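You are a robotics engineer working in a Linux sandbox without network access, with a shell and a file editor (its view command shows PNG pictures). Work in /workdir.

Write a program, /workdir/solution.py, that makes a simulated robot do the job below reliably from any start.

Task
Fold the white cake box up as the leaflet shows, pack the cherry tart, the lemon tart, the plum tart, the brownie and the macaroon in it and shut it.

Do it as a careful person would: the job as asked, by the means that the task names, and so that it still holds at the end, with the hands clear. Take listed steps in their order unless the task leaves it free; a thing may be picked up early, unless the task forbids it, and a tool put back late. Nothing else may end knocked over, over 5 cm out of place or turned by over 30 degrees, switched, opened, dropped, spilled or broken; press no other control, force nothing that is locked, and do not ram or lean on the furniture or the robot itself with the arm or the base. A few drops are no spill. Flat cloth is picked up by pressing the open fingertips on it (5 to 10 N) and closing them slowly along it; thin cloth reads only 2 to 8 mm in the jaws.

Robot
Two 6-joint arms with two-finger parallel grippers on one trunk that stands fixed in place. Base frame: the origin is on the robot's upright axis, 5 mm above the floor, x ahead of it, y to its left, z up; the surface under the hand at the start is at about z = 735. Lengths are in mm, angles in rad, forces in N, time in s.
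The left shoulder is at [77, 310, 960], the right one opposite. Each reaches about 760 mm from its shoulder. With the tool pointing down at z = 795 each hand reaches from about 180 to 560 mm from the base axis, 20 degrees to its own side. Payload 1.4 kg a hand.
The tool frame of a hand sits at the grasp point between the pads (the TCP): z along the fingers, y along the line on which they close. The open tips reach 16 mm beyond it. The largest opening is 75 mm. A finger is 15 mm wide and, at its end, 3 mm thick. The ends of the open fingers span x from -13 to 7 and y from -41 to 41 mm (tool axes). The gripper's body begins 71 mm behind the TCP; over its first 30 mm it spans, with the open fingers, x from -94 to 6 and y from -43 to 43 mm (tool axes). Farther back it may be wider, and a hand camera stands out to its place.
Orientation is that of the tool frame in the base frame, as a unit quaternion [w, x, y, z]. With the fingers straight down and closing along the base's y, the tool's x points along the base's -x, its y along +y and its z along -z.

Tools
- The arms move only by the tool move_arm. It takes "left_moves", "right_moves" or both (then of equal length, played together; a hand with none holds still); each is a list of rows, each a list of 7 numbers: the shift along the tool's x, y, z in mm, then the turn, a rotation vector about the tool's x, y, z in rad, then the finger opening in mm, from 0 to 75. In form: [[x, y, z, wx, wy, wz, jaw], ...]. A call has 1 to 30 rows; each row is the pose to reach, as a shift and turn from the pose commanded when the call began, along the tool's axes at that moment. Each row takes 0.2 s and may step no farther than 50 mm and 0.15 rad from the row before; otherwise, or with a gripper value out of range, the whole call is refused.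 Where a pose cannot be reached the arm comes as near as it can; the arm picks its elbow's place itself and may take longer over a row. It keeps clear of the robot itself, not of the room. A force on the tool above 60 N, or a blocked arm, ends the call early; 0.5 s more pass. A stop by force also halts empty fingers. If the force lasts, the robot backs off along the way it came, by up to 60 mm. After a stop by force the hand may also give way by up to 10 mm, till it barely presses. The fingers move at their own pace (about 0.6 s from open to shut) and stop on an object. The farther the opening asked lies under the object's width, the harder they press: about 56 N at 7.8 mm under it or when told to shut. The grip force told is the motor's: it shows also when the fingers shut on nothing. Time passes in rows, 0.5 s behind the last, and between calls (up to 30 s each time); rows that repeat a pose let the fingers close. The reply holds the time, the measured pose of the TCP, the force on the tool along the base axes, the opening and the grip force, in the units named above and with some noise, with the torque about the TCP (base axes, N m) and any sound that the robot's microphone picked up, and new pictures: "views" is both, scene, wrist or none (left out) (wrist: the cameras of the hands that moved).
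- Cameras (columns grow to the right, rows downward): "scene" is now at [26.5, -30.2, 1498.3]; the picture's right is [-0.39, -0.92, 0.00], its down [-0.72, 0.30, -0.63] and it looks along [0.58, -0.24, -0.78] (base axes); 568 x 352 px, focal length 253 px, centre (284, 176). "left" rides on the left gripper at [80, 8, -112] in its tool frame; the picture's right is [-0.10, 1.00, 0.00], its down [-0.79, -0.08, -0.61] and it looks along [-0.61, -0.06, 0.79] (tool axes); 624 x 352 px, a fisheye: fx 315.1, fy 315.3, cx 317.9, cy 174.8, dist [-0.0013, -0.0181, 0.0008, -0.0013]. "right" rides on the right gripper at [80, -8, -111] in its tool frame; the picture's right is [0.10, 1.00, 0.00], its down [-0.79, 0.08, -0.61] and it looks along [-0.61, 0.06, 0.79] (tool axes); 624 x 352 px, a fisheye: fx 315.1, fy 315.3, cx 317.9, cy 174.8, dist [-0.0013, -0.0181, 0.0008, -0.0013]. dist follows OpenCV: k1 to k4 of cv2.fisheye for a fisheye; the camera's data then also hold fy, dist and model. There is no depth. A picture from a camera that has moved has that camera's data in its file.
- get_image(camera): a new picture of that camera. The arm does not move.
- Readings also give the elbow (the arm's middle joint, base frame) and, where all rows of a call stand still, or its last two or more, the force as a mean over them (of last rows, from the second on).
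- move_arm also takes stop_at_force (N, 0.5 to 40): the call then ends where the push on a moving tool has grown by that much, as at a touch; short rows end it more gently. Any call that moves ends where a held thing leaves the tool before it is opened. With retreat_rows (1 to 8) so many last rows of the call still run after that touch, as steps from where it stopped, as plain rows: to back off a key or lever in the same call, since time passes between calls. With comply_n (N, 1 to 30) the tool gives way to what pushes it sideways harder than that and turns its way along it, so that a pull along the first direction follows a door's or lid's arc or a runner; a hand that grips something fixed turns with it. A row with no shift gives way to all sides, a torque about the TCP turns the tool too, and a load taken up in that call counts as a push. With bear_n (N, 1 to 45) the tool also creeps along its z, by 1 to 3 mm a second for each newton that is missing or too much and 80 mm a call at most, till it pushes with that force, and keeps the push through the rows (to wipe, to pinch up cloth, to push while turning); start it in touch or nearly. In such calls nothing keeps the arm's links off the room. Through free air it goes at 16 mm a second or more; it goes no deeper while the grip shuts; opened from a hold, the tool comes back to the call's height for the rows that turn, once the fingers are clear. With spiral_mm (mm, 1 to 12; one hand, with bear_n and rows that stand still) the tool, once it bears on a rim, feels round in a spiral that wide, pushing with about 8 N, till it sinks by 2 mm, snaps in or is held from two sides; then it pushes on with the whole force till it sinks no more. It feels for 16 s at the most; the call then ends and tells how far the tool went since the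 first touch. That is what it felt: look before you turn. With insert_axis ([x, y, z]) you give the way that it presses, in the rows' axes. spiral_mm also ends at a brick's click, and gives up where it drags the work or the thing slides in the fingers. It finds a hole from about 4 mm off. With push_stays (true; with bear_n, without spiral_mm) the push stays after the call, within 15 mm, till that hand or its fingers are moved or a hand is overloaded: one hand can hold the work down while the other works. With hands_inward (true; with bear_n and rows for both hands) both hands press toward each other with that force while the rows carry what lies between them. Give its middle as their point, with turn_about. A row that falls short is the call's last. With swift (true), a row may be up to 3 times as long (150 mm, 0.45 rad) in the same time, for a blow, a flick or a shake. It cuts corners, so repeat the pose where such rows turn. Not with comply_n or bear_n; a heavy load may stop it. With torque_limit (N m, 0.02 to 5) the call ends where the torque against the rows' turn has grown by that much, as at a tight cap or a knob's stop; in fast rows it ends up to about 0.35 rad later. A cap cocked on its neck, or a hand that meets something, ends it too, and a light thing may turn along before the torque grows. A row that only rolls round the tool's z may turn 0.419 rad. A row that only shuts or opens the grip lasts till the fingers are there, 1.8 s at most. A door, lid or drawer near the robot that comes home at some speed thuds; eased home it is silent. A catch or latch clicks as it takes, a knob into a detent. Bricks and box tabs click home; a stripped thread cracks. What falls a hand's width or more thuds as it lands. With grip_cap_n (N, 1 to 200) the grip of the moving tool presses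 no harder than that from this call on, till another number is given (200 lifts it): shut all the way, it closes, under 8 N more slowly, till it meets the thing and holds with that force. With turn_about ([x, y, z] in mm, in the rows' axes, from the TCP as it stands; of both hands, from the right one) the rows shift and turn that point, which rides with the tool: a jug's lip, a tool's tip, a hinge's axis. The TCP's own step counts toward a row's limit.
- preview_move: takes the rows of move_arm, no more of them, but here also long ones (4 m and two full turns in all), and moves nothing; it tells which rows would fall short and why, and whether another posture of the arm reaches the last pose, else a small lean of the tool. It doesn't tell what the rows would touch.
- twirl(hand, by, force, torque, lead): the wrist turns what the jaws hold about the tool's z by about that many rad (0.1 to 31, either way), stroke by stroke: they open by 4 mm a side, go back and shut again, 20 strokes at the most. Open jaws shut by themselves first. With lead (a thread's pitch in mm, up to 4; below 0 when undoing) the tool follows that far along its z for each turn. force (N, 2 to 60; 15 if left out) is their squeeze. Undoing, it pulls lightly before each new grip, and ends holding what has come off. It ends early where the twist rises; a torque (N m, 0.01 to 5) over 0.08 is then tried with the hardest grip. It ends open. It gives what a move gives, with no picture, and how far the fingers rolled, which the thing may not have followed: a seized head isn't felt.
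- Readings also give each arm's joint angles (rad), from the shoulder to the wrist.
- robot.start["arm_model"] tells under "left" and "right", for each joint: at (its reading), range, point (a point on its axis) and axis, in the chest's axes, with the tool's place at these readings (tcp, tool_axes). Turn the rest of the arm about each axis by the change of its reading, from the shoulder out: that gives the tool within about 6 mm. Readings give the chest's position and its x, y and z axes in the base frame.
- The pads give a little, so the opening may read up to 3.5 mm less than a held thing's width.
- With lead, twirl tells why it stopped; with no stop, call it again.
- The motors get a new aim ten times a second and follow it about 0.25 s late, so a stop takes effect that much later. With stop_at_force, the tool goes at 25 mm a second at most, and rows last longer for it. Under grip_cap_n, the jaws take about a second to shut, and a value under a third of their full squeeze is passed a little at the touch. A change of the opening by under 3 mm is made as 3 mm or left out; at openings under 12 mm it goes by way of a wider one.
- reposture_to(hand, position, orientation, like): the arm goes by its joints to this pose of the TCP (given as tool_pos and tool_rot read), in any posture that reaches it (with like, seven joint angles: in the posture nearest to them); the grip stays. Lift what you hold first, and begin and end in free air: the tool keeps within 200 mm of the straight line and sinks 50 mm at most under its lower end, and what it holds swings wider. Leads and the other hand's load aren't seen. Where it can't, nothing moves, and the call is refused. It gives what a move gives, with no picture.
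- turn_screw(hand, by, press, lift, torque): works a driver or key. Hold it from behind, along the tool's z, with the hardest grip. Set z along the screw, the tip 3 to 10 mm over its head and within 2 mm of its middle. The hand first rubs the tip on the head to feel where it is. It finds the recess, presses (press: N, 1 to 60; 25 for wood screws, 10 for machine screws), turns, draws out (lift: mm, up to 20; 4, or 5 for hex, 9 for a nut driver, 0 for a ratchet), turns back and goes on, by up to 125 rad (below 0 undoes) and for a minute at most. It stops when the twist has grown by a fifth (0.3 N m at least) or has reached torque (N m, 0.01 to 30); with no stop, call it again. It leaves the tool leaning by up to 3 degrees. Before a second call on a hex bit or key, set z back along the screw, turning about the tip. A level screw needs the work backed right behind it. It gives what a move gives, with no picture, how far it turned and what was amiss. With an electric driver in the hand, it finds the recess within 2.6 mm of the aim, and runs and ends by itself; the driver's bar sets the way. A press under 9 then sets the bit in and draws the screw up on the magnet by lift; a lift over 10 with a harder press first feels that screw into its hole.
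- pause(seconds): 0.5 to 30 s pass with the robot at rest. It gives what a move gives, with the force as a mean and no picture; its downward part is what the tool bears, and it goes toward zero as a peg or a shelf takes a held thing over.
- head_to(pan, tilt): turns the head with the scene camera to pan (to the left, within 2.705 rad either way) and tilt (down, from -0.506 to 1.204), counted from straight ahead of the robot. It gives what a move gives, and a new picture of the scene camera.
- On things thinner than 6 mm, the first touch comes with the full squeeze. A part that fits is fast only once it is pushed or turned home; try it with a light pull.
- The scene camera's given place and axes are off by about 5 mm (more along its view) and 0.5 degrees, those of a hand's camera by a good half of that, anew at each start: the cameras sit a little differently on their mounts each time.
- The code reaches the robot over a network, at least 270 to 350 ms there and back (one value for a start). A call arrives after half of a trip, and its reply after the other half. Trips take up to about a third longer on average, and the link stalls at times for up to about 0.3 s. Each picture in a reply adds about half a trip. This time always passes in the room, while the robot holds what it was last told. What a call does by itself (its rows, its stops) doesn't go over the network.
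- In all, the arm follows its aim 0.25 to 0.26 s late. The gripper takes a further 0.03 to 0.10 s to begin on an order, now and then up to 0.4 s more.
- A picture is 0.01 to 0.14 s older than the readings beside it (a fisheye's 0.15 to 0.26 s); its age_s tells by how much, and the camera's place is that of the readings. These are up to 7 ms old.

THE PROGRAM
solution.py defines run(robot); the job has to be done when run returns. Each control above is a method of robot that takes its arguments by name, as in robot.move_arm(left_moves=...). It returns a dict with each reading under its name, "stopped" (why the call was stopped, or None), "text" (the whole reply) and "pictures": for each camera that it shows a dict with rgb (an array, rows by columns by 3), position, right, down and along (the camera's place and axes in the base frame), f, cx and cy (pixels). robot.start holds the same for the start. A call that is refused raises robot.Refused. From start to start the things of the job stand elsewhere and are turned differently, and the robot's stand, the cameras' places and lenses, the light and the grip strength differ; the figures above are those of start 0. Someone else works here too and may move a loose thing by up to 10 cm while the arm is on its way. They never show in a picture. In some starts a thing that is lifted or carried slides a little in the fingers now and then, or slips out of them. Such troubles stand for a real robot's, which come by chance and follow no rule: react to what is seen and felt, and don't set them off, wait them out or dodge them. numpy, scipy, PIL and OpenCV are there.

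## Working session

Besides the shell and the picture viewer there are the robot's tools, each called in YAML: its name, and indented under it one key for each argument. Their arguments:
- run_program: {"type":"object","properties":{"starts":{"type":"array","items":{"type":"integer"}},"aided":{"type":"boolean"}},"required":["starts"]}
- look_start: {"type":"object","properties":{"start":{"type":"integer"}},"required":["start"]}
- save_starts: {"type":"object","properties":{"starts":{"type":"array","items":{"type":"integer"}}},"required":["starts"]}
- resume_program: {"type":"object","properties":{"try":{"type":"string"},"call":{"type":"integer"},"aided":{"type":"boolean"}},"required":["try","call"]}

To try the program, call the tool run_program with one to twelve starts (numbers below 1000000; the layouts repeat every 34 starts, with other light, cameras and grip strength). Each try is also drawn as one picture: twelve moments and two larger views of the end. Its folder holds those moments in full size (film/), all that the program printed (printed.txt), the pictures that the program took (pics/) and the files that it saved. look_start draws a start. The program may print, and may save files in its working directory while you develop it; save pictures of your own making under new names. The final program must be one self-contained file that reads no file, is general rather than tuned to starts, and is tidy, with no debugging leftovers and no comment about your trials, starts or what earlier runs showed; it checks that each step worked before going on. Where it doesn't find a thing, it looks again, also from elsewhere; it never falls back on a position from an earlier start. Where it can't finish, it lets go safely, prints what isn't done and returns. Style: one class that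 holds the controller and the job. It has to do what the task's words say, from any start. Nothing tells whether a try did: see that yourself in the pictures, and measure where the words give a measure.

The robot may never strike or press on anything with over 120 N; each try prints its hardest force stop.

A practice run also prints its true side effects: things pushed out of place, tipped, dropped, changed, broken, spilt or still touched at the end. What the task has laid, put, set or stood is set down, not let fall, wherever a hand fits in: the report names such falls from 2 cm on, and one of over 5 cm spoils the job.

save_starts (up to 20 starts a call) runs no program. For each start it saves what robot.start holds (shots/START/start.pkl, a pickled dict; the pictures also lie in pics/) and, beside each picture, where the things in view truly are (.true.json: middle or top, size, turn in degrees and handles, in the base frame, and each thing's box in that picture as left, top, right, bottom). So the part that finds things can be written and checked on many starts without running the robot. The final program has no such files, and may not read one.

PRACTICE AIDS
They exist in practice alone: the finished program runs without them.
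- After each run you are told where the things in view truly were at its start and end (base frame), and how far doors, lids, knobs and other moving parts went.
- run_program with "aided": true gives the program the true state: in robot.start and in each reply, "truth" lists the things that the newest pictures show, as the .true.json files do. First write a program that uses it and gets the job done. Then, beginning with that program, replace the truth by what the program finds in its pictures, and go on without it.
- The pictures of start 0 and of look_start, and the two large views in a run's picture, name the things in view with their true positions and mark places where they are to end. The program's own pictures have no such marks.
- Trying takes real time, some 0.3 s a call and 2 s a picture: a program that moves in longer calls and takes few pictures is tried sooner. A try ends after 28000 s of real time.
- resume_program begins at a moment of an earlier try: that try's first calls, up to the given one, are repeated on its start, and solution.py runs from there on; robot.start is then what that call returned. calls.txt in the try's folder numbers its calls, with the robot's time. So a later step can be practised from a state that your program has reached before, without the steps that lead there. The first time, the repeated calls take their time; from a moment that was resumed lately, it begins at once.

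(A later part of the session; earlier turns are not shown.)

```bash
cd /workdir; dev/nt.sh 099_19; cat dev/p2_see.py
```

```text
221 PACK THE PLUM TART (right (526 213 757 60 52 0) (339 -189 748 105 48 0)) room 13 cpu 1
225 plum tart at [528. 220.] err [8. -6. 4. 0.] tilt 0
226 plum tart at [535. 217.] err [15. -9. 4. 0.] tilt 0
226 FAIL no hand gets at the plum tart ['pack:1781', 'take:1751']
229 END t 1073 cpu 4

    # ------------------------------------------------------------------ the box's model

    def box(self, x=None):
        return nudged(np.eye(4), np.r_[(self.x if x is None else x)[:5], 0]) @ pose(
            rotation(UP * (self.x if x is None else x)[5]))

    def angle(self, name):
        return self.x[CREASE[name]]

    def panel_poses(self, x=None):
        """Each panel's pose in the box frame."""
        x = self.x if x is None else x
        poses = {'floor': np.eye(4)}
        for name in NAMES[1:]:
            parent, point, away, _ = PANELS[name]
            point = np.array([*point, CARD / 2])
            R = rotation(np.array([away[1], -away[0], 0]) * np.radians(x[CREASE[name]]))
            poses[name] = poses[parent] @ pose(R, point - R @ point)
        return poses

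    @staticmethod
    def carried(name):
        """Indices of a panel and of all that hang on it."""
        return [NAMES.index(name)] + [i for other in NAMES if PANELS[other][0] == name
                                      for i in CakeBoxPacker.carried(other)]

    @staticmethod
    def rim_points(locked=False):
        """Points round each panel: its index, u, v, the outward normal and the panel beyond (-1 at a cut edge).

        Once the front wall is locked, its inner wall and the slots no longer stand out.
        """
        rows = []
        for index, name in enumerate(NAMES):
            for outline in [PANELS[name][3]] * (name != 'inner' or not locked) + SLOTS * (name == 'floor' and not locked):
                outline = np.array(outline, float)
                for a, b in zip(outline, np.roll(outline, -1, 0)):
                    count = int(np.linalg.norm(b - a) / 4 + .1)
                    normal = unit([b[1] - a[1], a[0] - b[0]])
                    points = a + np.outer((np.arange(count) + .5) / max(count, 1), b - a)
                    beyond = np.full(count, -1)
                    for i, other in enumerate(NAMES):
                        beyond[inside(PANELS[other][3], points + .5 * normal) & (i != index)] = i
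                    rows += [(index, *point, *normal, i) for point, i in zip(points, beyond)]
        return np.array(rows)

    def visible_rims(self, eye, x):
        """The cut edges and outlining creases that an eye sees, in the box frame: panel index, point, normal, tangent."""
        poses = np.array(list(self.panel_poses(x).values()))
        eyes = np.array([apply(inverse(M), eye) for M in poses])
        over = eyes[:, 2] > CARD / 2
        index, beyond = self.rims[:, [0, 5]].astype(int).T
        rims = self.rims[(beyond < 0) | (eyes[index, 2] < -5) & over[beyond]]
        index = rims[:, 0].astype(int)
        flat = np.c_[rims[:, 1:3], CARD * over[index]]
        sight = unit(eyes[index] - flat)
        facing = (sight[:, :2] * rims[:, 3:5]).sum(1) > 0
        points = np.einsum('nij,nj->ni', poses[index, :3, :3], flat) + poses[index, :3, 3]
        normals = np.einsum('nij,nj->ni', poses[index, :3, :3], np.c_[rims[:, 3:5], facing * (.5 - over[index]) * 2])
        seen = facing | (np.abs(sight[:, 2]) > .08)
        for i, name in enumerate(NAMES):
            local = apply(inverse(poses[i]), points)
            t = (eyes[i, 2] - CARD / 2) / (eyes[i, 2] - local[:, 2] + 1e-9)
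            behind = np.flatnonzero((t > 0) & (t < .997) & (index != i) & seen)
            hits = eyes[i] + t[behind, None] * (local[behind] - eyes[i])
            seen[behind[inside(PANELS[name][3], hits)]] = False
        return index[seen], points[seen], normals[seen], np.cross(poses[index, :3, 2], normals)[seen]

    # ------------------------------------------------------------------ seeing

    def camera(self, name, picture, x=None):
        """A camera's true pose."""
        x = self.x if x is None else x
        axes = np.transpose([picture['right'], picture['down'], picture['along']])
        told = pose(Rotation.from_matrix(axes).as_matrix(), picture['position'])
        if name == 'scene':
            return nudged(told, x[SLACK[name]])
        return self.tool(name, x) @ pose(p=self.mount[name]) @ inverse(self.read_tool(name)) @ told

    @staticmethod
    def hand_parts(jaw):
        """Convex parts of a hand, in its tool frame."""
        return [(FINGER + [0, jaw / 2, 0]) * [1, s, 1] for s in (1, -1)] + BODY

    def hidden(self, name, picture):
        """The pixels that the robot itself covers."""
        mask = np.zeros(picture['rgb'].shape[:2], np.uint8)
        to_camera = inverse(self.camera(name, picture))
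        for hand in HANDS:
            parts = self.hand_parts(self.reading[hand + '_gripper_width'])
            parts = [apply(self.tool(hand), part) for part in (parts[:3] if hand == name else parts)]
            if hand != name:
                points = self.forward(hand, self.joints(hand))[2]
                ball = corners((-36, -36, -36), (36, 36, 36))
                parts += [np.vstack([a + ball, b + ball]) for a, b in zip(points[:-1], points[1:])]
            for part in parts:
                part = apply(to_camera, part)
                share = np.linspace(0, 1, 4)[:, None, None, None]
                part = (part[:, None] * share + part[None] * (1 - share)).reshape(-1, 3)
                part = part[part[:, 2] > 20]
                if len(part) > 2:
                    pixels = np.clip(project(picture, part), -3000, 3000).astype(np.int32)
                    cv2.fillConvexPoly(mask, cv2.convexHull(pixels), 1)
        grow = 5 if name == 'scene' else 11
        return cv2.dilate(mask, np.ones((grow, grow), np.uint8)).astype(np.float32)

    @staticmethod
    def whiteness(picture):
        rgb = picture['rgb'].astype(np.float32)
        return np.log(cv2.GaussianBlur((rgb.min(2) + rgb.mean(2)) / 2, (0, 0), .7) + 60)

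    def view_of_rims(self, name, picture, mask, x):
        """The rim points in a picture: panel index, base-frame point, pixel, outward pixel normal, weight."""
        camera, box = self.camera(name, picture, x), self.box(x)
        index, points, normals, tangents = self.visible_rims(apply(inverse(box), camera[:3, 3]), x)
        to_camera = inverse(camera) @ box
        local = apply(to_camera, points)
        pixels = project(picture, local)
        along = project(picture, apply(to_camera, points + tangents)) - pixels
        across = unit(np.c_[along[:, 1], -along[:, 0]])
        across *= np.sign(((project(picture, apply(to_camera, points + normals)) - pixels) * across).sum(1))[:, None]
        keep = np.all((pixels > 3) & (pixels < np.array(mask.shape[::-1]) - 4), 1) & (unit(local)[:, 2] > .5)
        keep[keep] = mask[pixels[keep, 1].astype(int), pixels[keep, 0].astype(int)] == 0
        weight = np.minimum(1, np.linalg.norm(along, axis=1) * 4 / 3)
        return index[keep], apply(box, points[keep]), pixels[keep], across[keep], weight[keep]

    @staticmethod
    def edges_near(white, mask, pixels, across, reach):
        """For each pixel the way to the nearest good drop from card to background, and its strength."""
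        steps = np.arange(-reach - 2, reach + 3.)
        line = pixels[:, None] + steps[None, :, None] * across[:, None]
        aside = 1.5 * np.c_[-across[:, 1], across[:, 0]][:, None]
        profile = (sample(white, line) + sample(white, line + aside) + sample(white, line - aside)) / 3
        drop = (profile[:, :-2] - profile[:, 2:]) * (sample(mask, line)[:, 1:-1] == 0)
        peak = (drop[:, 1:-1] >= drop[:, :-2]) & (drop[:, 1:-1] > drop[:, 2:])
        merit = peak * np.minimum(drop[:, 1:-1], .2) * (1 - .5 * (steps[2:-2] / reach) ** 2)
        best, row = merit.argmax(1), np.arange(len(pixels))
        a, b, c = drop[row, best], drop[row, best + 1], drop[row, best + 2]
        way = steps[2:-2][best] + np.clip(.5 * (a - c) / (a - 2 * b + c - 1e-9), -.5, .5)
        return way, np.clip((b - .04) / .08, 0, 1) * (merit.max(1) > 0)

    def edge_jacobian(self, name, picture, x, index, points, pixels, across):
        """How far each rim pixel moves along its normal for each part of the state."""
        camera, box = self.camera(name, picture, x), self.box(x)
        to_camera = inverse(camera)
        slope = np.stack([((project(picture, apply(to_camera, points + .1 * e)) - pixels) * across).sum(1) * 10
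                          for e in np.eye(3)], 1)
        J = np.zeros((len(points), len(x)))
        J[:, BOX] = np.c_[slope, np.cross(points - box[:3, 3], slope)]
        centre = camera[:3, 3] if name == 'scene' else self.tool(name, x)[:3, 3]
        J[:, SLACK[name]] = -np.c_[slope, np.cross(points - centre, slope)]
        if name != 'scene':
            J[:, OFFSETS[name]] = J[:, SLACK[name]] @ self.forward(name, self.joints(name))[1]
        for crease, M in list(self.panel_poses(x).items())[1:]:
            _, point, away, _ = PANELS[crease]
            axis, point = (box @ M)[:3, :3] @ [away[1], -away[0], 0], apply(box @ M, [*point, CARD / 2])
            swing = (np.cross(axis, points - point) * slope).sum(1) * np.pi / 180
            J[:, CREASE[crease]] = swing * np.isin(index, self.carried(crease))
        return J

    def fit(self, views, x, reaches, skip=()):
        """Fits the state to the card's edges in the views, starting from x and leaving out the panels to skip.

        Returns the state, its covariance, and for each panel the weight of its rim that was found and in view.
        """
        prior = np.linalg.inv(self.P)
        tally = np.zeros((2, len(NAMES)))
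        for reach in reaches:
            parts = []
            for name, picture, white, mask in views:
                index, points, pixels, across, weight = self.view_of_rims(name, picture, mask, x)
                if len(index):
                    near = max(2, reach // 3) if name == 'scene' else reach
                    way, strength = self.edges_near(white, mask, pixels, across, near)
                    J = self.edge_jacobian(name, picture, x, index, points, pixels, across)
                    parts.append((J, way, strength, weight * ~np.isin(index, skip), index, np.full(len(way), near)))
            if not parts:
                return self.x, self.P, tally
            J, way, strength, weight, index, near = (np.concatenate(part) for part in zip(*parts))
            step = np.zeros(len(x))
            for share in (1, 1 / 2, 1 / 3, 1 / 4, 1 / 4):
                w = strength * weight / (1 + ((way - J @ step) / (share * near + .3)) ** 2) ** 2 / np.maximum(2, near / 2) ** 2
                information = J.T @ (J * w[:, None]) + prior
                step = np.linalg.solve(information, J.T @ (w * way) - prior @ (x - self.x))
            x = x + step
        found = (strength > .2) & (np.abs(way - J @ step) < 1.5)
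        tally = np.array([np.bincount(index, weight * found, len(NAMES)), np.bincount(index, weight, len(NAMES))])
        return x, np.linalg.inv(information), tally

    def views(self, pictures):
        return [(name, picture, self.whiteness(picture), self.hidden(name, picture))
                for name, picture in pictures.items()]

    def loosen(self, shift=0., turn=0., **creases):
        """Tells the filter that the box may have slid, or that creases are near new angles: name=(angle, spread)."""
        self.P[PLACE, PLACE] += np.array([shift, shift, np.radians(turn)]) ** 2
        for name, (angle, spread) in creases.items():
            i = CREASE[name]
            self.P[i] = self.P[:, i] = 0
            self.x[i], self.P[i, i] = angle, spread ** 2

    def scan(self, views, x, name, highest):
        """The angle of a crease at which the edges of what it carries show best."""
        def merit(angle):
            trial, total = x.copy(), -((angle - x[CREASE[name]]) / 40) ** 2
            trial[CREASE[name]] = angle
            for camera, picture, white, mask in views:
                index, _, pixels, across, weight = self.view_of_rims(camera, picture, mask, trial)
                own = np.isin(index, self.carried(name))
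                if own.any():
                    way, strength = self.edges_near(white, mask, pixels[own], across[own], 4)
                    total += weight[own] @ (strength * np.exp(-way ** 2 / (1.5 if camera == 'scene' else 6)) - .3)
            return total

        return max(np.arange(0., highest, 2), key=merit)

    def settle(self, views, x, changed, highest, **guess):
        """The fit after a scan of the changed creases, which starts from guessed angles for some of them."""
        x = x.copy()
        x[[CREASE[name] for name in guess]] = list(guess.values())
        for name in changed:
            x[CREASE[name]] = self.scan(views, x, name, highest)
            self.loosen(**{name: (x[CREASE[name]], 8 if guess else 4)})
        return self.fit(views, x, (10, 8, 6, 4, 3) if guess else (6, 4, 3))

    @staticmethod
    def sound(tally, share=.45):
        """Whether enough of the edges that should show were found."""
        return tally[0].sum() > max(25, share * tally[1].sum())

    def see(self, reply, *changed, highest=111.):
        """Updates the filter from a reply's pictures, after the named creases have changed to angles up to the highest."""
        views = self.views(reply['pictures'])
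        skip = [index for name in changed for index in self.carried(name)]
        self.loosen(4, 2)
        for name in NAMES[1:]:
            self.P[CREASE[name], CREASE[name]] += 2. * (self.angle(name) > FLAT)
        starts, unknown = [self.x], set(HANDS) & set(reply['pictures']) - self.calibrated
        for hand in unknown:
            wrist = np.eye(len(self.x))[OFFSETS[hand]][3:5]
            starts += [self.x + polar(size, angle) @ wrist for size in (.08, .16) for angle in range(0, 360, 45)]
        x, _, tally = max((self.fit(views, start, (24, 16, 10, 6, 4), skip) for start in starts), key=lambda fit: fit[2].sum(1) @ [1, -.5])
        scene = [view for view in views if view[0] == 'scene']
        if scene and tally[0].sum() < .75 * tally[1].sum():
            self.loosen(50, 20)
            for start in self.likely_states(scene[0], self.x[5] + np.radians(np.arange(-45, 46, 3)))[:2]:
                start = self.fit(scene, start, (12, 6), skip)[0]
                other, _, count = self.fit(views, start, (12, 8, 6, 4), skip)
                if count.sum(1) @ [1, -.5] > tally.sum(1) @ [1, -.5]:
                    x, tally = other, count
        guesses = [{}] + [{name: angle} for name in changed[1:] for angle in GUESSES.get(name, ())]
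        fits = (self.settle(views, x, changed, highest, **guess) for guess in guesses)
        x, P, tally = max(fits, key=lambda fit: fit[2].sum(1) @ [1, -.4])
        if not self.sound(tally, .65 if unknown else .45):
            raise Trouble('the box does not look as it should')
        self.x, self.P = x, P
        return tally

    @staticmethod
    def apex_near(picture, pixel, reach):
        """The end of the dark finger that points up towards this pixel, and its contrast."""
        left, top = np.round(pixel).astype(int) - reach
        grey = cv2.resize(picture['rgb'][top:top + 2 * reach + 8, left:left + 2 * reach + 1].astype(np.float32).mean(2), None,
                          fx=4, fy=4, interpolation=cv2.INTER_CUBIC)
        dark, light = np.percentile(grey[-12:], 8), np.percentile(grey[:4 * reach], 25)
        count, labels = cv2.connectedComponents((grey < (dark + light) / 2).astype(np.uint8))
        rows, columns = np.nonzero(labels == np.bincount(labels[-1], labels[-1] > 0, count).argmax())
        end = [columns[rows <= rows.min() + 8].mean() + .5, rows.min()]
        return np.array([left, top]) + np.array(end) / 4 - .5, (light - dark) * (rows.min() > 0)

    def find_fingertips(self, hand, picture):
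        """Learns where the camera sits against the fingertips, from a picture of them over the white card."""
        self.mount[hand] = np.zeros(3)
        to_camera = inverse(self.camera(hand, picture)) @ self.tool(hand)
        tips = np.array([[6.5, s * (self.reading[hand + '_gripper_width'] / 2 + 1.9), 16] for s in (1, -1)])
        pixels = project(picture, apply(to_camera, tips))
        seen, contrast = zip(*(self.apex_near(picture, self.apex_near(picture, pixel, 28)[0], 12) for pixel in pixels))
        J = np.stack([(project(picture, apply(to_camera, tips - e)) - pixels).ravel() for e in np.eye(3)], 1)
        off = (seen - pixels).ravel()
        mount = np.linalg.solve(J.T @ J + .04 * np.eye(3), J.T @ off)
        good = min(contrast) > 40 and np.abs(J @ mount - off).max() < 1.8 and np.abs(mount).max() < 15
        self.mount[hand] = mount * good
        return good
```

```bash
cd /workdir; python3 - <<'P'
s=open('dev/p6_pack.py').read()
s=s.replace('''        """The hand, its grasp of a pastry where that lies, and its grasp where it sets it down in the box."""
''','''        """The hand, its grasp of a pastry where that lies, and its grasp where it sets it down in the box.

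        A hand that leans far sees the pastry badly, so that counts as too little room if moving the box could spare it.
        """
''')
s=s.replace("place, chosen = self.loose[kind], {}","place, chosen, upright = self.loose[kind], {}, []")
s=s.replace("""            chosen[option] = (hand, start, end)
            return min(least, own)
""","""            chosen[option] = (hand, start, end)
            upright.append(pitch < 50 and least > 3 * ENOUGH)
            return min(least, own, ENOUGH - 1 if pitch > 50 and any(upright) else own)
""")
s=s.replace("""        least, option = self.roomiest(product(hands, [(pitch, 0) for pitch in (25, 35, 15, 44, 5, 52, 59)] + [(59, 6), (59, 11)]), room)
""","""        least, option = self.roomiest([*product(hands, product((25, 35, 15, 44, 5), [0])),
                                       *product(hands, [(52, 0), (59, 0), (59, 6), (59, 11)])], room)
""")
open('dev/p6_pack.py','w').write(s)
P
dev/mk.sh; cat dev/t_see.py; ls runs | wc -l; du -sh runs; grep -l 'ROLL THE' runs/*/notes.txt | tr '\n' ' '
```

```text
"""t_see.py RUN_START:call[:names] ... replays looks"""
import sys; sys.path.insert(0,'/workdir/dev')
from ov import *
import time
for a in sys.argv[1:]:
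    run,ns,*names=a.split(':'); L=load(runs(run.replace('_','_start'))[0])
    for n in map(int,ns.split(',')):
        s,r,e=at(L,n,after=False); ch=[k for k in names[0].split(',') if k] if names else e['see'][2]; t=time.time()
        try: q=S.CakeBoxPacker.see(s,r,*ch); q=q[0].sum()/q[1].sum()
        except S.Trouble: q=0
        print(run,n,f'{q:.2f}',*(f"{k} {s.angle(k):.0f}/{s.truth[k]['now']:.0f}{'' if s.tt[k]==n else '?'}" for k in ch or ('back','lid','flap')),s.x[[0,1,5]]*[1,1,57.3],f'{time.time()-t:.0f}s')
131
4.3G	runs
runs/055_start16/notes.txt runs/055_start24/notes.txt runs/063_start24/notes.txt runs/068_start25/notes.txt runs/068_start26/notes.txt runs/068_start28/notes.txt runs/086_start19/notes.txt runs/086_start23/notes.txt runs/086_start30/notes.txt runs/086_start32/notes.txt runs/090_start19/notes.txt runs/090_start29/notes.txt runs/090_start31/notes.txt 
```

```bash
cd /workdir; df -h /workdir | tail -1; cat > dev/t_roll.py <<'P'
import sys; sys.path.insert(0,'/workdir/dev')
from ov import *
import glob
for d in sorted(glob.glob('/workdir/runs/0[5-9]*/log.pkl')):
    if 'bend front' not in open(d.replace('log.pkl','notes.txt')).read(): continue
    L=load(d[:-8])
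    for name,r,e in L:
        if e and e.get('tag','').endswith('roll_down') and 'see' in e:
            n=e['n']; out=[]
            for prior,ch,hi in (((82,6),('front','top'),111),((80,3),('top',),111),((80,3),('front','top'),89),((80,2),(),89)):
                s,r,e=at(L,n,after=False); s.calibrated=set(S.HANDS); s.loosen(front=prior); x0=s.x.copy()
                if not ch: s.loosen(top=(s.angle('top'),5),inner=(s.angle('inner'),3))
                try: q=S.CakeBoxPacker.see(s,r,*ch,highest=hi); q=q[0].sum()/q[1].sum()
                except S.Trouble: q=0
                T=S.inverse(s.crease('front'))@s.tool('left')
                out.append(f"{q:.2f} f{s.angle('front'):.0f} t{s.angle('top')+s.angle('inner'):.0f} {T[1,3]:.0f},{T[2,3]:.0f}")
            print(d[14:-8].replace('start',''),n,f"true f{s.truth['front']['now']:.0f} t{s.truth['top']['now']+s.truth['inner']['now']:.0f} |",' | '.join(out),flush=True)
P
python3 dev/t_roll.py 2>&1 | tail -30
```

```text
/dev/vda        252G  6.1G   76G   8% /
Traceback (most recent call last):
  File "/workdir/dev/t_roll.py", line 5, in <module>
    if 'bend front' not in open(d.replace('log.pkl','notes.txt')).read(): continue
                           ~~~~^^^^^^^^^^^^^^^^^^^^^^^^^^^^^^^^^^
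FileNotFoundError: [Errno 2] No such file or directory: '/workdir/runs/050_start34/notes.txt'
```

```bash
cd /workdir; sed -i "s#0\[5-9\]\*/log.pkl#0[6-9]*/log.pkl#" dev/t_roll.py; timeout 550 python3 dev/t_roll.py 2>&1 | tail -30
```

```text
Traceback (most recent call last):
  File "/workdir/dev/t_roll.py", line 6, in <module>
    L=load(d[:-8])
  File "/workdir/dev/logs.py", line 4, in load
    def load(run): return pickle.load(open(f'/workdir/runs/{run}/log.pkl','rb'))
                                      ~~~~^^^^^^^^^^^^^^^^^^^^^^^^^^^^^^^^^^^^^
FileNotFoundError: [Errno 2] No such file or directory: '/workdir/runs//workdir/runs/063_start24/log.pkl'
```

```bash
cd /workdir; sed -i "s#load(d\[:-8\])#load(d[14:-8])#" dev/t_roll.py; timeout 550 python3 dev/t_roll.py 2>&1 | tail -30
```

```text
063_24 127 true f84 t62 | 0.67 f84 t61 61,77 | 0.66 f81 t62 61,77 | 0.67 f84 t61 61,77 | 0.65 f81 t62 61,77
068_25 89 true f84 t66 | 0.81 f83 t67 59,76 | 0.80 f82 t67 59,76 | 0.81 f83 t67 59,76 | 0.78 f81 t68 58,76
068_25 102 true f84 t105 | 0.60 f92 t100 61,75 | 0.67 f81 t107 62,75 | 0.64 f86 t104 62,75 | 0.66 f80 t107 62,75
068_26 96 true f82 t64 | 0.76 f84 t64 61,73 | 0.73 f81 t66 61,73 | 0.76 f84 t64 61,73 | 0.72 f81 t66 61,73
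068_28 122 true f82 t65 | 0.76 f81 t67 58,76 | 0.76 f81 t66 58,76 | 0.76 f82 t66 58,76 | 0.76 f81 t67 58,76
086_19 131 true f81 t76 | 0.82 f87 t73 66,75 | 0.88 f82 t75 67,75 | 0.82 f87 t73 66,75 | 0.88 f82 t75 67,76
086_19 158 true f84 t88 | 0.00 f48 t87 59,77 | 0.76 f83 t86 69,78 | 0.00 f48 t87 59,77 | 0.73 f81 t88 68,78
086_19 168 true f84 t88 | 0.00 f44 t99 58,76 | 0.79 f84 t88 71,76 | 0.79 f85 t87 71,77 | 0.73 f82 t103 72,77
086_19 177 true f86 t88 | 0.75 f86 t86 68,78 | 0.77 f83 t87 68,79 | 0.75 f86 t86 68,78 | 0.74 f81 t89 68,79
086_23 134 true f95 t79 | 0.65 f95 t78 59,79 | 0.60 f81 t88 59,78 | 0.57 f86 t85 59,78 | 0.55 f81 t119 59,78
086_23 154 true f86 t88 | 0.77 f86 t88 59,77 | 0.76 f84 t89 59,78 | 0.77 f86 t88 59,77 | 0.74 f83 t90 59,78
086_30 103 true f88 t74 | 0.75 f87 t72 59,77 | 0.78 f82 t74 60,77 | 0.75 f87 t72 59,77 | 0.77 f81 t74 60,77
086_30 119 true f87 t85 | 0.77 f82 t85 61,77 | 0.76 f81 t85 61,77 | 0.77 f82 t85 61,77 | 0.76 f81 t85 61,77
086_30 134 true f88 t85 | 0.76 f81 t86 59,77 | 0.76 f81 t86 59,77 | 0.76 f81 t86 59,77 | 0.75 f81 t86 59,77
086_30 161 true f87 t100 | 0.68 f87 t119 60,76 | 0.69 f82 t120 60,76 | 0.70 f84 t99 60,76 | 0.70 f81 t100 60,77
086_32 100 true f86 t79 | 0.58 f94 t71 61,74 | 0.57 f81 t78 61,75 | 0.61 f88 t75 61,75 | 0.59 f81 t78 62,75
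086_32 125 true f88 t80 | 0.84 f85 t80 60,75 | 0.84 f81 t83 61,75 | 0.84 f85 t80 60,75 | 0.84 f81 t83 61,75
086_32 144 true f85 t81 | 0.89 f85 t78 63,77 | 0.88 f83 t66 63,77 | 0.89 f85 t78 63,77 | 0.90 f81 t80 63,77
086_32 161 true f89 t99 | 0.75 f98 t115 58,75 | 0.78 f82 t118 60,77 | 0.76 f87 t98 59,77 | 0.78 f82 t119 60,77
090_19 116 true f80 t64 | 0.67 f97 t56 64,79 | 0.81 f82 t66 64,80 | 0.74 f87 t63 64,80 | 0.82 f81 t66 65,80
090_19 129 true f82 t88 | 0.55 f100 t79 71,77 | 0.66 f81 t92 71,77 | 0.00 f46 t129 59,76 | 0.67 f80 t92 71,77
090_29 147 true f78 t70 | 0.86 f79 t71 59,79 | 0.86 f79 t71 59,79 | 0.86 f79 t71 59,79 | 0.87 f79 t71 59,78
090_31 164 true f79 t66 | 0.67 f78 t65 59,76 | 0.68 f79 t65 59,76 | 0.64 f73 t66 59,76 | 0.68 f79 t65 58,76
```

```bash
cd /workdir; cat > dev/t_roll2.py <<'P'
import sys; sys.path.insert(0,'/workdir/dev')
from ov import *
import glob
for d in sorted(glob.glob('/workdir/runs/0[6-9]*/log.pkl')):
    if 'bend front' not in open(d.replace('log.pkl','notes.txt')).read(): continue
    L=load(d[14:-8])
    for name,r,e in L:
        if e and e.get('tag','').endswith('roll_down') and 'see' in e:
            n=e['n']; nx=[e['n'] for _,_,e in L if e and e.get('tag','').endswith('roll_down') and n<e['n']<n+4 and 'right_moves' in e['args']]
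            if not nx: continue
            s,_,_=at(L,n); F=S.inverse(s.crease('front')); t,_,_=at(L,nx[0]-1)
            def tip(s,h,pick): 
                j=s.reading[h+'_gripper_width']/2+1.2; return pick(S.apply(F@s.tool(h),S.TIP+[[0,j,0],[0,-j,0]]),key=lambda p:p[1])
            def true(s):
                b=s.truth['white cake box']; return S.pose(S.about(S.UP,b['yaw']),b['centre'])
            a=tip(s,'right',min); b=tip(t,'right',min); l=tip(t,'left',max)
            M=F@true(t)@S.inverse(true(s))@S.inverse(F)
            print(d[14:-8].replace('start',''),n,'holder',(b-a)[:2].round(),'true',(S.apply(M,a)-a)[:2].round(),'| roller out',l[1].round(),'true',(S.apply(M,l)-l)[1].round(),flush=True)
P
timeout 550 python3 dev/t_roll2.py 2>&1 | tail -30
```

```text
063_24 127 holder [-1. -1.] true [ 0. -1.] | roller out -1.0 true -5.0
068_25 89 holder [-1. -3.] true [-1. -3.] | roller out -5.0 true -6.0
068_25 102 holder [ 0. -0.] true [0. 0.] | roller out 5.0 true -0.0
068_26 96 holder [ 0. -2.] true [-1. -3.] | roller out -4.0 true -6.0
068_28 122 holder [-3. -4.] true [-3. -5.] | roller out -13.0 true -15.0
086_19 131 holder [ 0. -0.] true [0. 0.] | roller out 3.0 true 0.0
086_19 177 holder [ 0. -0.] true [-0.  0.] | roller out 9.0 true 0.0
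086_23 134 holder [-0.  0.] true [-0. -0.] | roller out 3.0 true -0.0
086_23 154 holder [ 0. -0.] true [-0.  0.] | roller out 2.0 true 0.0
086_30 103 holder [-0. -1.] true [-1. -2.] | roller out -3.0 true -4.0
086_30 119 holder [-0. -1.] true [ 0. -2.] | roller out -2.0 true -4.0
086_30 134 holder [-0. -2.] true [ 1. -1.] | roller out -3.0 true -4.0
086_30 161 holder [ 0. -0.] true [0. 0.] | roller out -1.0 true -0.0
086_32 100 holder [-0. -1.] true [-1. -2.] | roller out -5.0 true -5.0
086_32 125 holder [0. 0.] true [-1.  1.] | roller out 1.0 true -1.0
086_32 144 holder [ 0. -0.] true [-1. -0.] | roller out 1.0 true -2.0
086_32 161 holder [ 0. -1.] true [-0. -2.] | roller out -2.0 true -4.0
090_19 116 holder [-20. -11.] true [-18. -15.] | roller out -19.0 true -34.0
090_19 129 holder [-2. -1.] true [-2. -1.] | roller out -4.0 true -5.0
090_29 147 holder [-0. -4.] true [ 0. -5.] | roller out -11.0 true -12.0
090_31 164 holder [-0. -2.] true [-1. -3.] | roller out -5.0 true -6.0
```

```bash
cd /workdir; python3 - <<'P'
import pickle,sys
L=pickle.load(open('runs/090_start19/log.pkl','rb'))
for name,r,e in L:
    if e and e.get('n',0) in (119,): print(r['text'][:1300])
P
python3 dev/bx.py 090_19 115 121 front top inner 2>&1 | tail -8
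```

```text
t: 583.3
left_tool_pos: [397.9, -92.5, 764.1]
left_tool_rot: [0.129, -0.042, 0.951, -0.276]
left_ft_force: [-1.5, 1.4, 3.0]
left_moment: [0.01, -0.07, 0.0]
left_gripper_width: 30.1
left_grasp_force: 3.3
left_joint angles: [0.73, 0.846, 0.0, 1.672, 0.033, 1.363, 0.881]
left_elbow: [222.0, 154.9, 1134.8]
right_tool_pos: [496.4, -86.5, 787.6]
right_tool_rot: [0.072, 0.093, 0.945, 0.304]
right_ft_force: [-0.7, 1.2, 2.1]
right_moment: [0.05, -0.06, 0.03]
right_gripper_width: 61.1
right_grasp_force: 0.2
right_joint angles: [0.241, 0.869, 0.0, 1.517, 0.379, 1.047, 0.541]
right_elbow: [275.2, -247.0, 1130.0]
left joints allow a turn about the tool's z of: [2.967, -1.047]
chest position: [-0.1, -0.0, 959.8]
chest axes: [[1.0, 0.0, 0.0001], [0.0, 1.0, 0.0], [-0.0001, 0.0, 1.0]]
head pan, tilt: [-0.15, 1.002]
stops so far: 1, the hardest at 60 N
stopped in row 15 (left hand): the force on the tool passed its limit at 60 N (the readings are from after the stop); the commanded pose is now the measured one
115 bend [ 463. -152.  746.  176.] true [464.0, -147.0, 745.0] 178.0 tilt 0  front 82/80 top 66/62 inner 0/1
116 roll_down [ 458. -157.  746.  176.] true [464.0, -147.0, 745.0] 178.0 tilt 0  front 97/80 top 56/62 inner 0/1
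117 roll_down [ 458. -157.  746.  176.] true [452.0, -167.0, 745.0] 188.0 tilt 0  front 97/91 top 56/80 inner 0/7
118 roll_down [ 458. -157.  746.  176.] true [455.0, -168.0, 745.0] 190.0 tilt 0  front 97/85 top 56/87 inner 0/6
119 roll_down [ 458. -157.  746.  176.] true [455.0, -169.0, 746.0] 190.0 tilt 1  front 97/88 top 56/96 inner 0/53
120 lift_off [ 458. -157.  746.  176.] true [455.0, -169.0, 745.0] 190.0 tilt 0  front 97/88 top 56/94 inner 0/52
121 park [ 458. -157.  746.  176.] true [455.0, -169.0, 745.0] 190.0 tilt 0  front 97/88 top 56/93 inner 0/52
```

```bash
cd /workdir; python3 - <<'P'
s=open('dev/p4_fold.py').read()
a=s.index('    def roll_down('); b=s.index("        self.move(**{holder.hand: [held(TILT, 66, press=PRESS)")
s=s[:a]+'''    def level_inner_wall(self, holder, roller):
        """Brings the rolling hand on to the wall that the other holds up. The box gives way a little, as both hands feel."""
        above = self.roll_ways(roller)[0]
        self.see(self.travel(roller.hand, above.pose, above.jaw, hold=2, views='both'), 'top')
        above, level, _ = self.roll_ways(roller)
        pivot = apply(self.tool(holder.hand), TIP)
        self.move(**{roller.hand: [above] + level}, speed=60, hold=1)
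        shift = apply(self.tool(holder.hand), TIP) - pivot
        tips = apply(self.tool(roller.hand), TIP + np.outer([-.5, .5], [0, level[-1].jaw, 0])) - shift
        turn = min(0., apply(inverse(self.crease('front')), tips)[:, 1].max()) / (roller.along - holder.along)
        self.x[PLACE] = *(pivot + shift + rotation(turn * UP) @ (self.x[:3] - pivot))[:2], self.x[5] + turn

    def roll_down(self, holder, roller):
        """One hand holds the front wall up while the other rolls the inner wall down over the ears, and stays there."""
        hand = roller.hand
        self.park(hand)
        _, held = self.bend('front', holder, FOLDS['front'][0])
        self.loosen(front=(81, 3), fearR=(93, 6), fearL=(93, 6))
        self.level_inner_wall(holder, roller); rep(self,'left','front',*WATCH)
        _, level, roll = self.roll_ways(roller)
        held = partial(self.astride, self.crease('front'), *held.args[1:])
        back = partial(self.astride, self.crease('front'), holder, 48, TILT)
'''+s[b:]
open('dev/p4_fold.py','w').write(s)
P
dev/mk.sh; (W=300 dev/fk.sh 19 > /tmp/f19.txt 2>&1 &) ; W=300 dev/fk.sh 29; sleep 20; cat /tmp/f19.txt
```

```text
== 29:  35 SLIDE [ 477.4 -215.2 169.4] -> [ 400. -275. 177.]; 83 SLIDE [ 400. -275. 177.] -> [ 490. -250. 169.];112 SLIDE [ 490. -250. 169.] -> [415. -75. 185.];132 SLIDE [415. -75. 185.] -> [ 415. -175. 201.];149 SLIDE [ 415. -175. 201.] -> [415. -75. 185.];211 END t 826 cpu 72;
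== 19:  22 SLIDE [ 480.9 -250.1 157.9] -> [ 415. -175. 193.];126 SLIDE [ 415. -175. 193.] -> [ 415. -100. 185.];187 END t 733 cpu 43;
```

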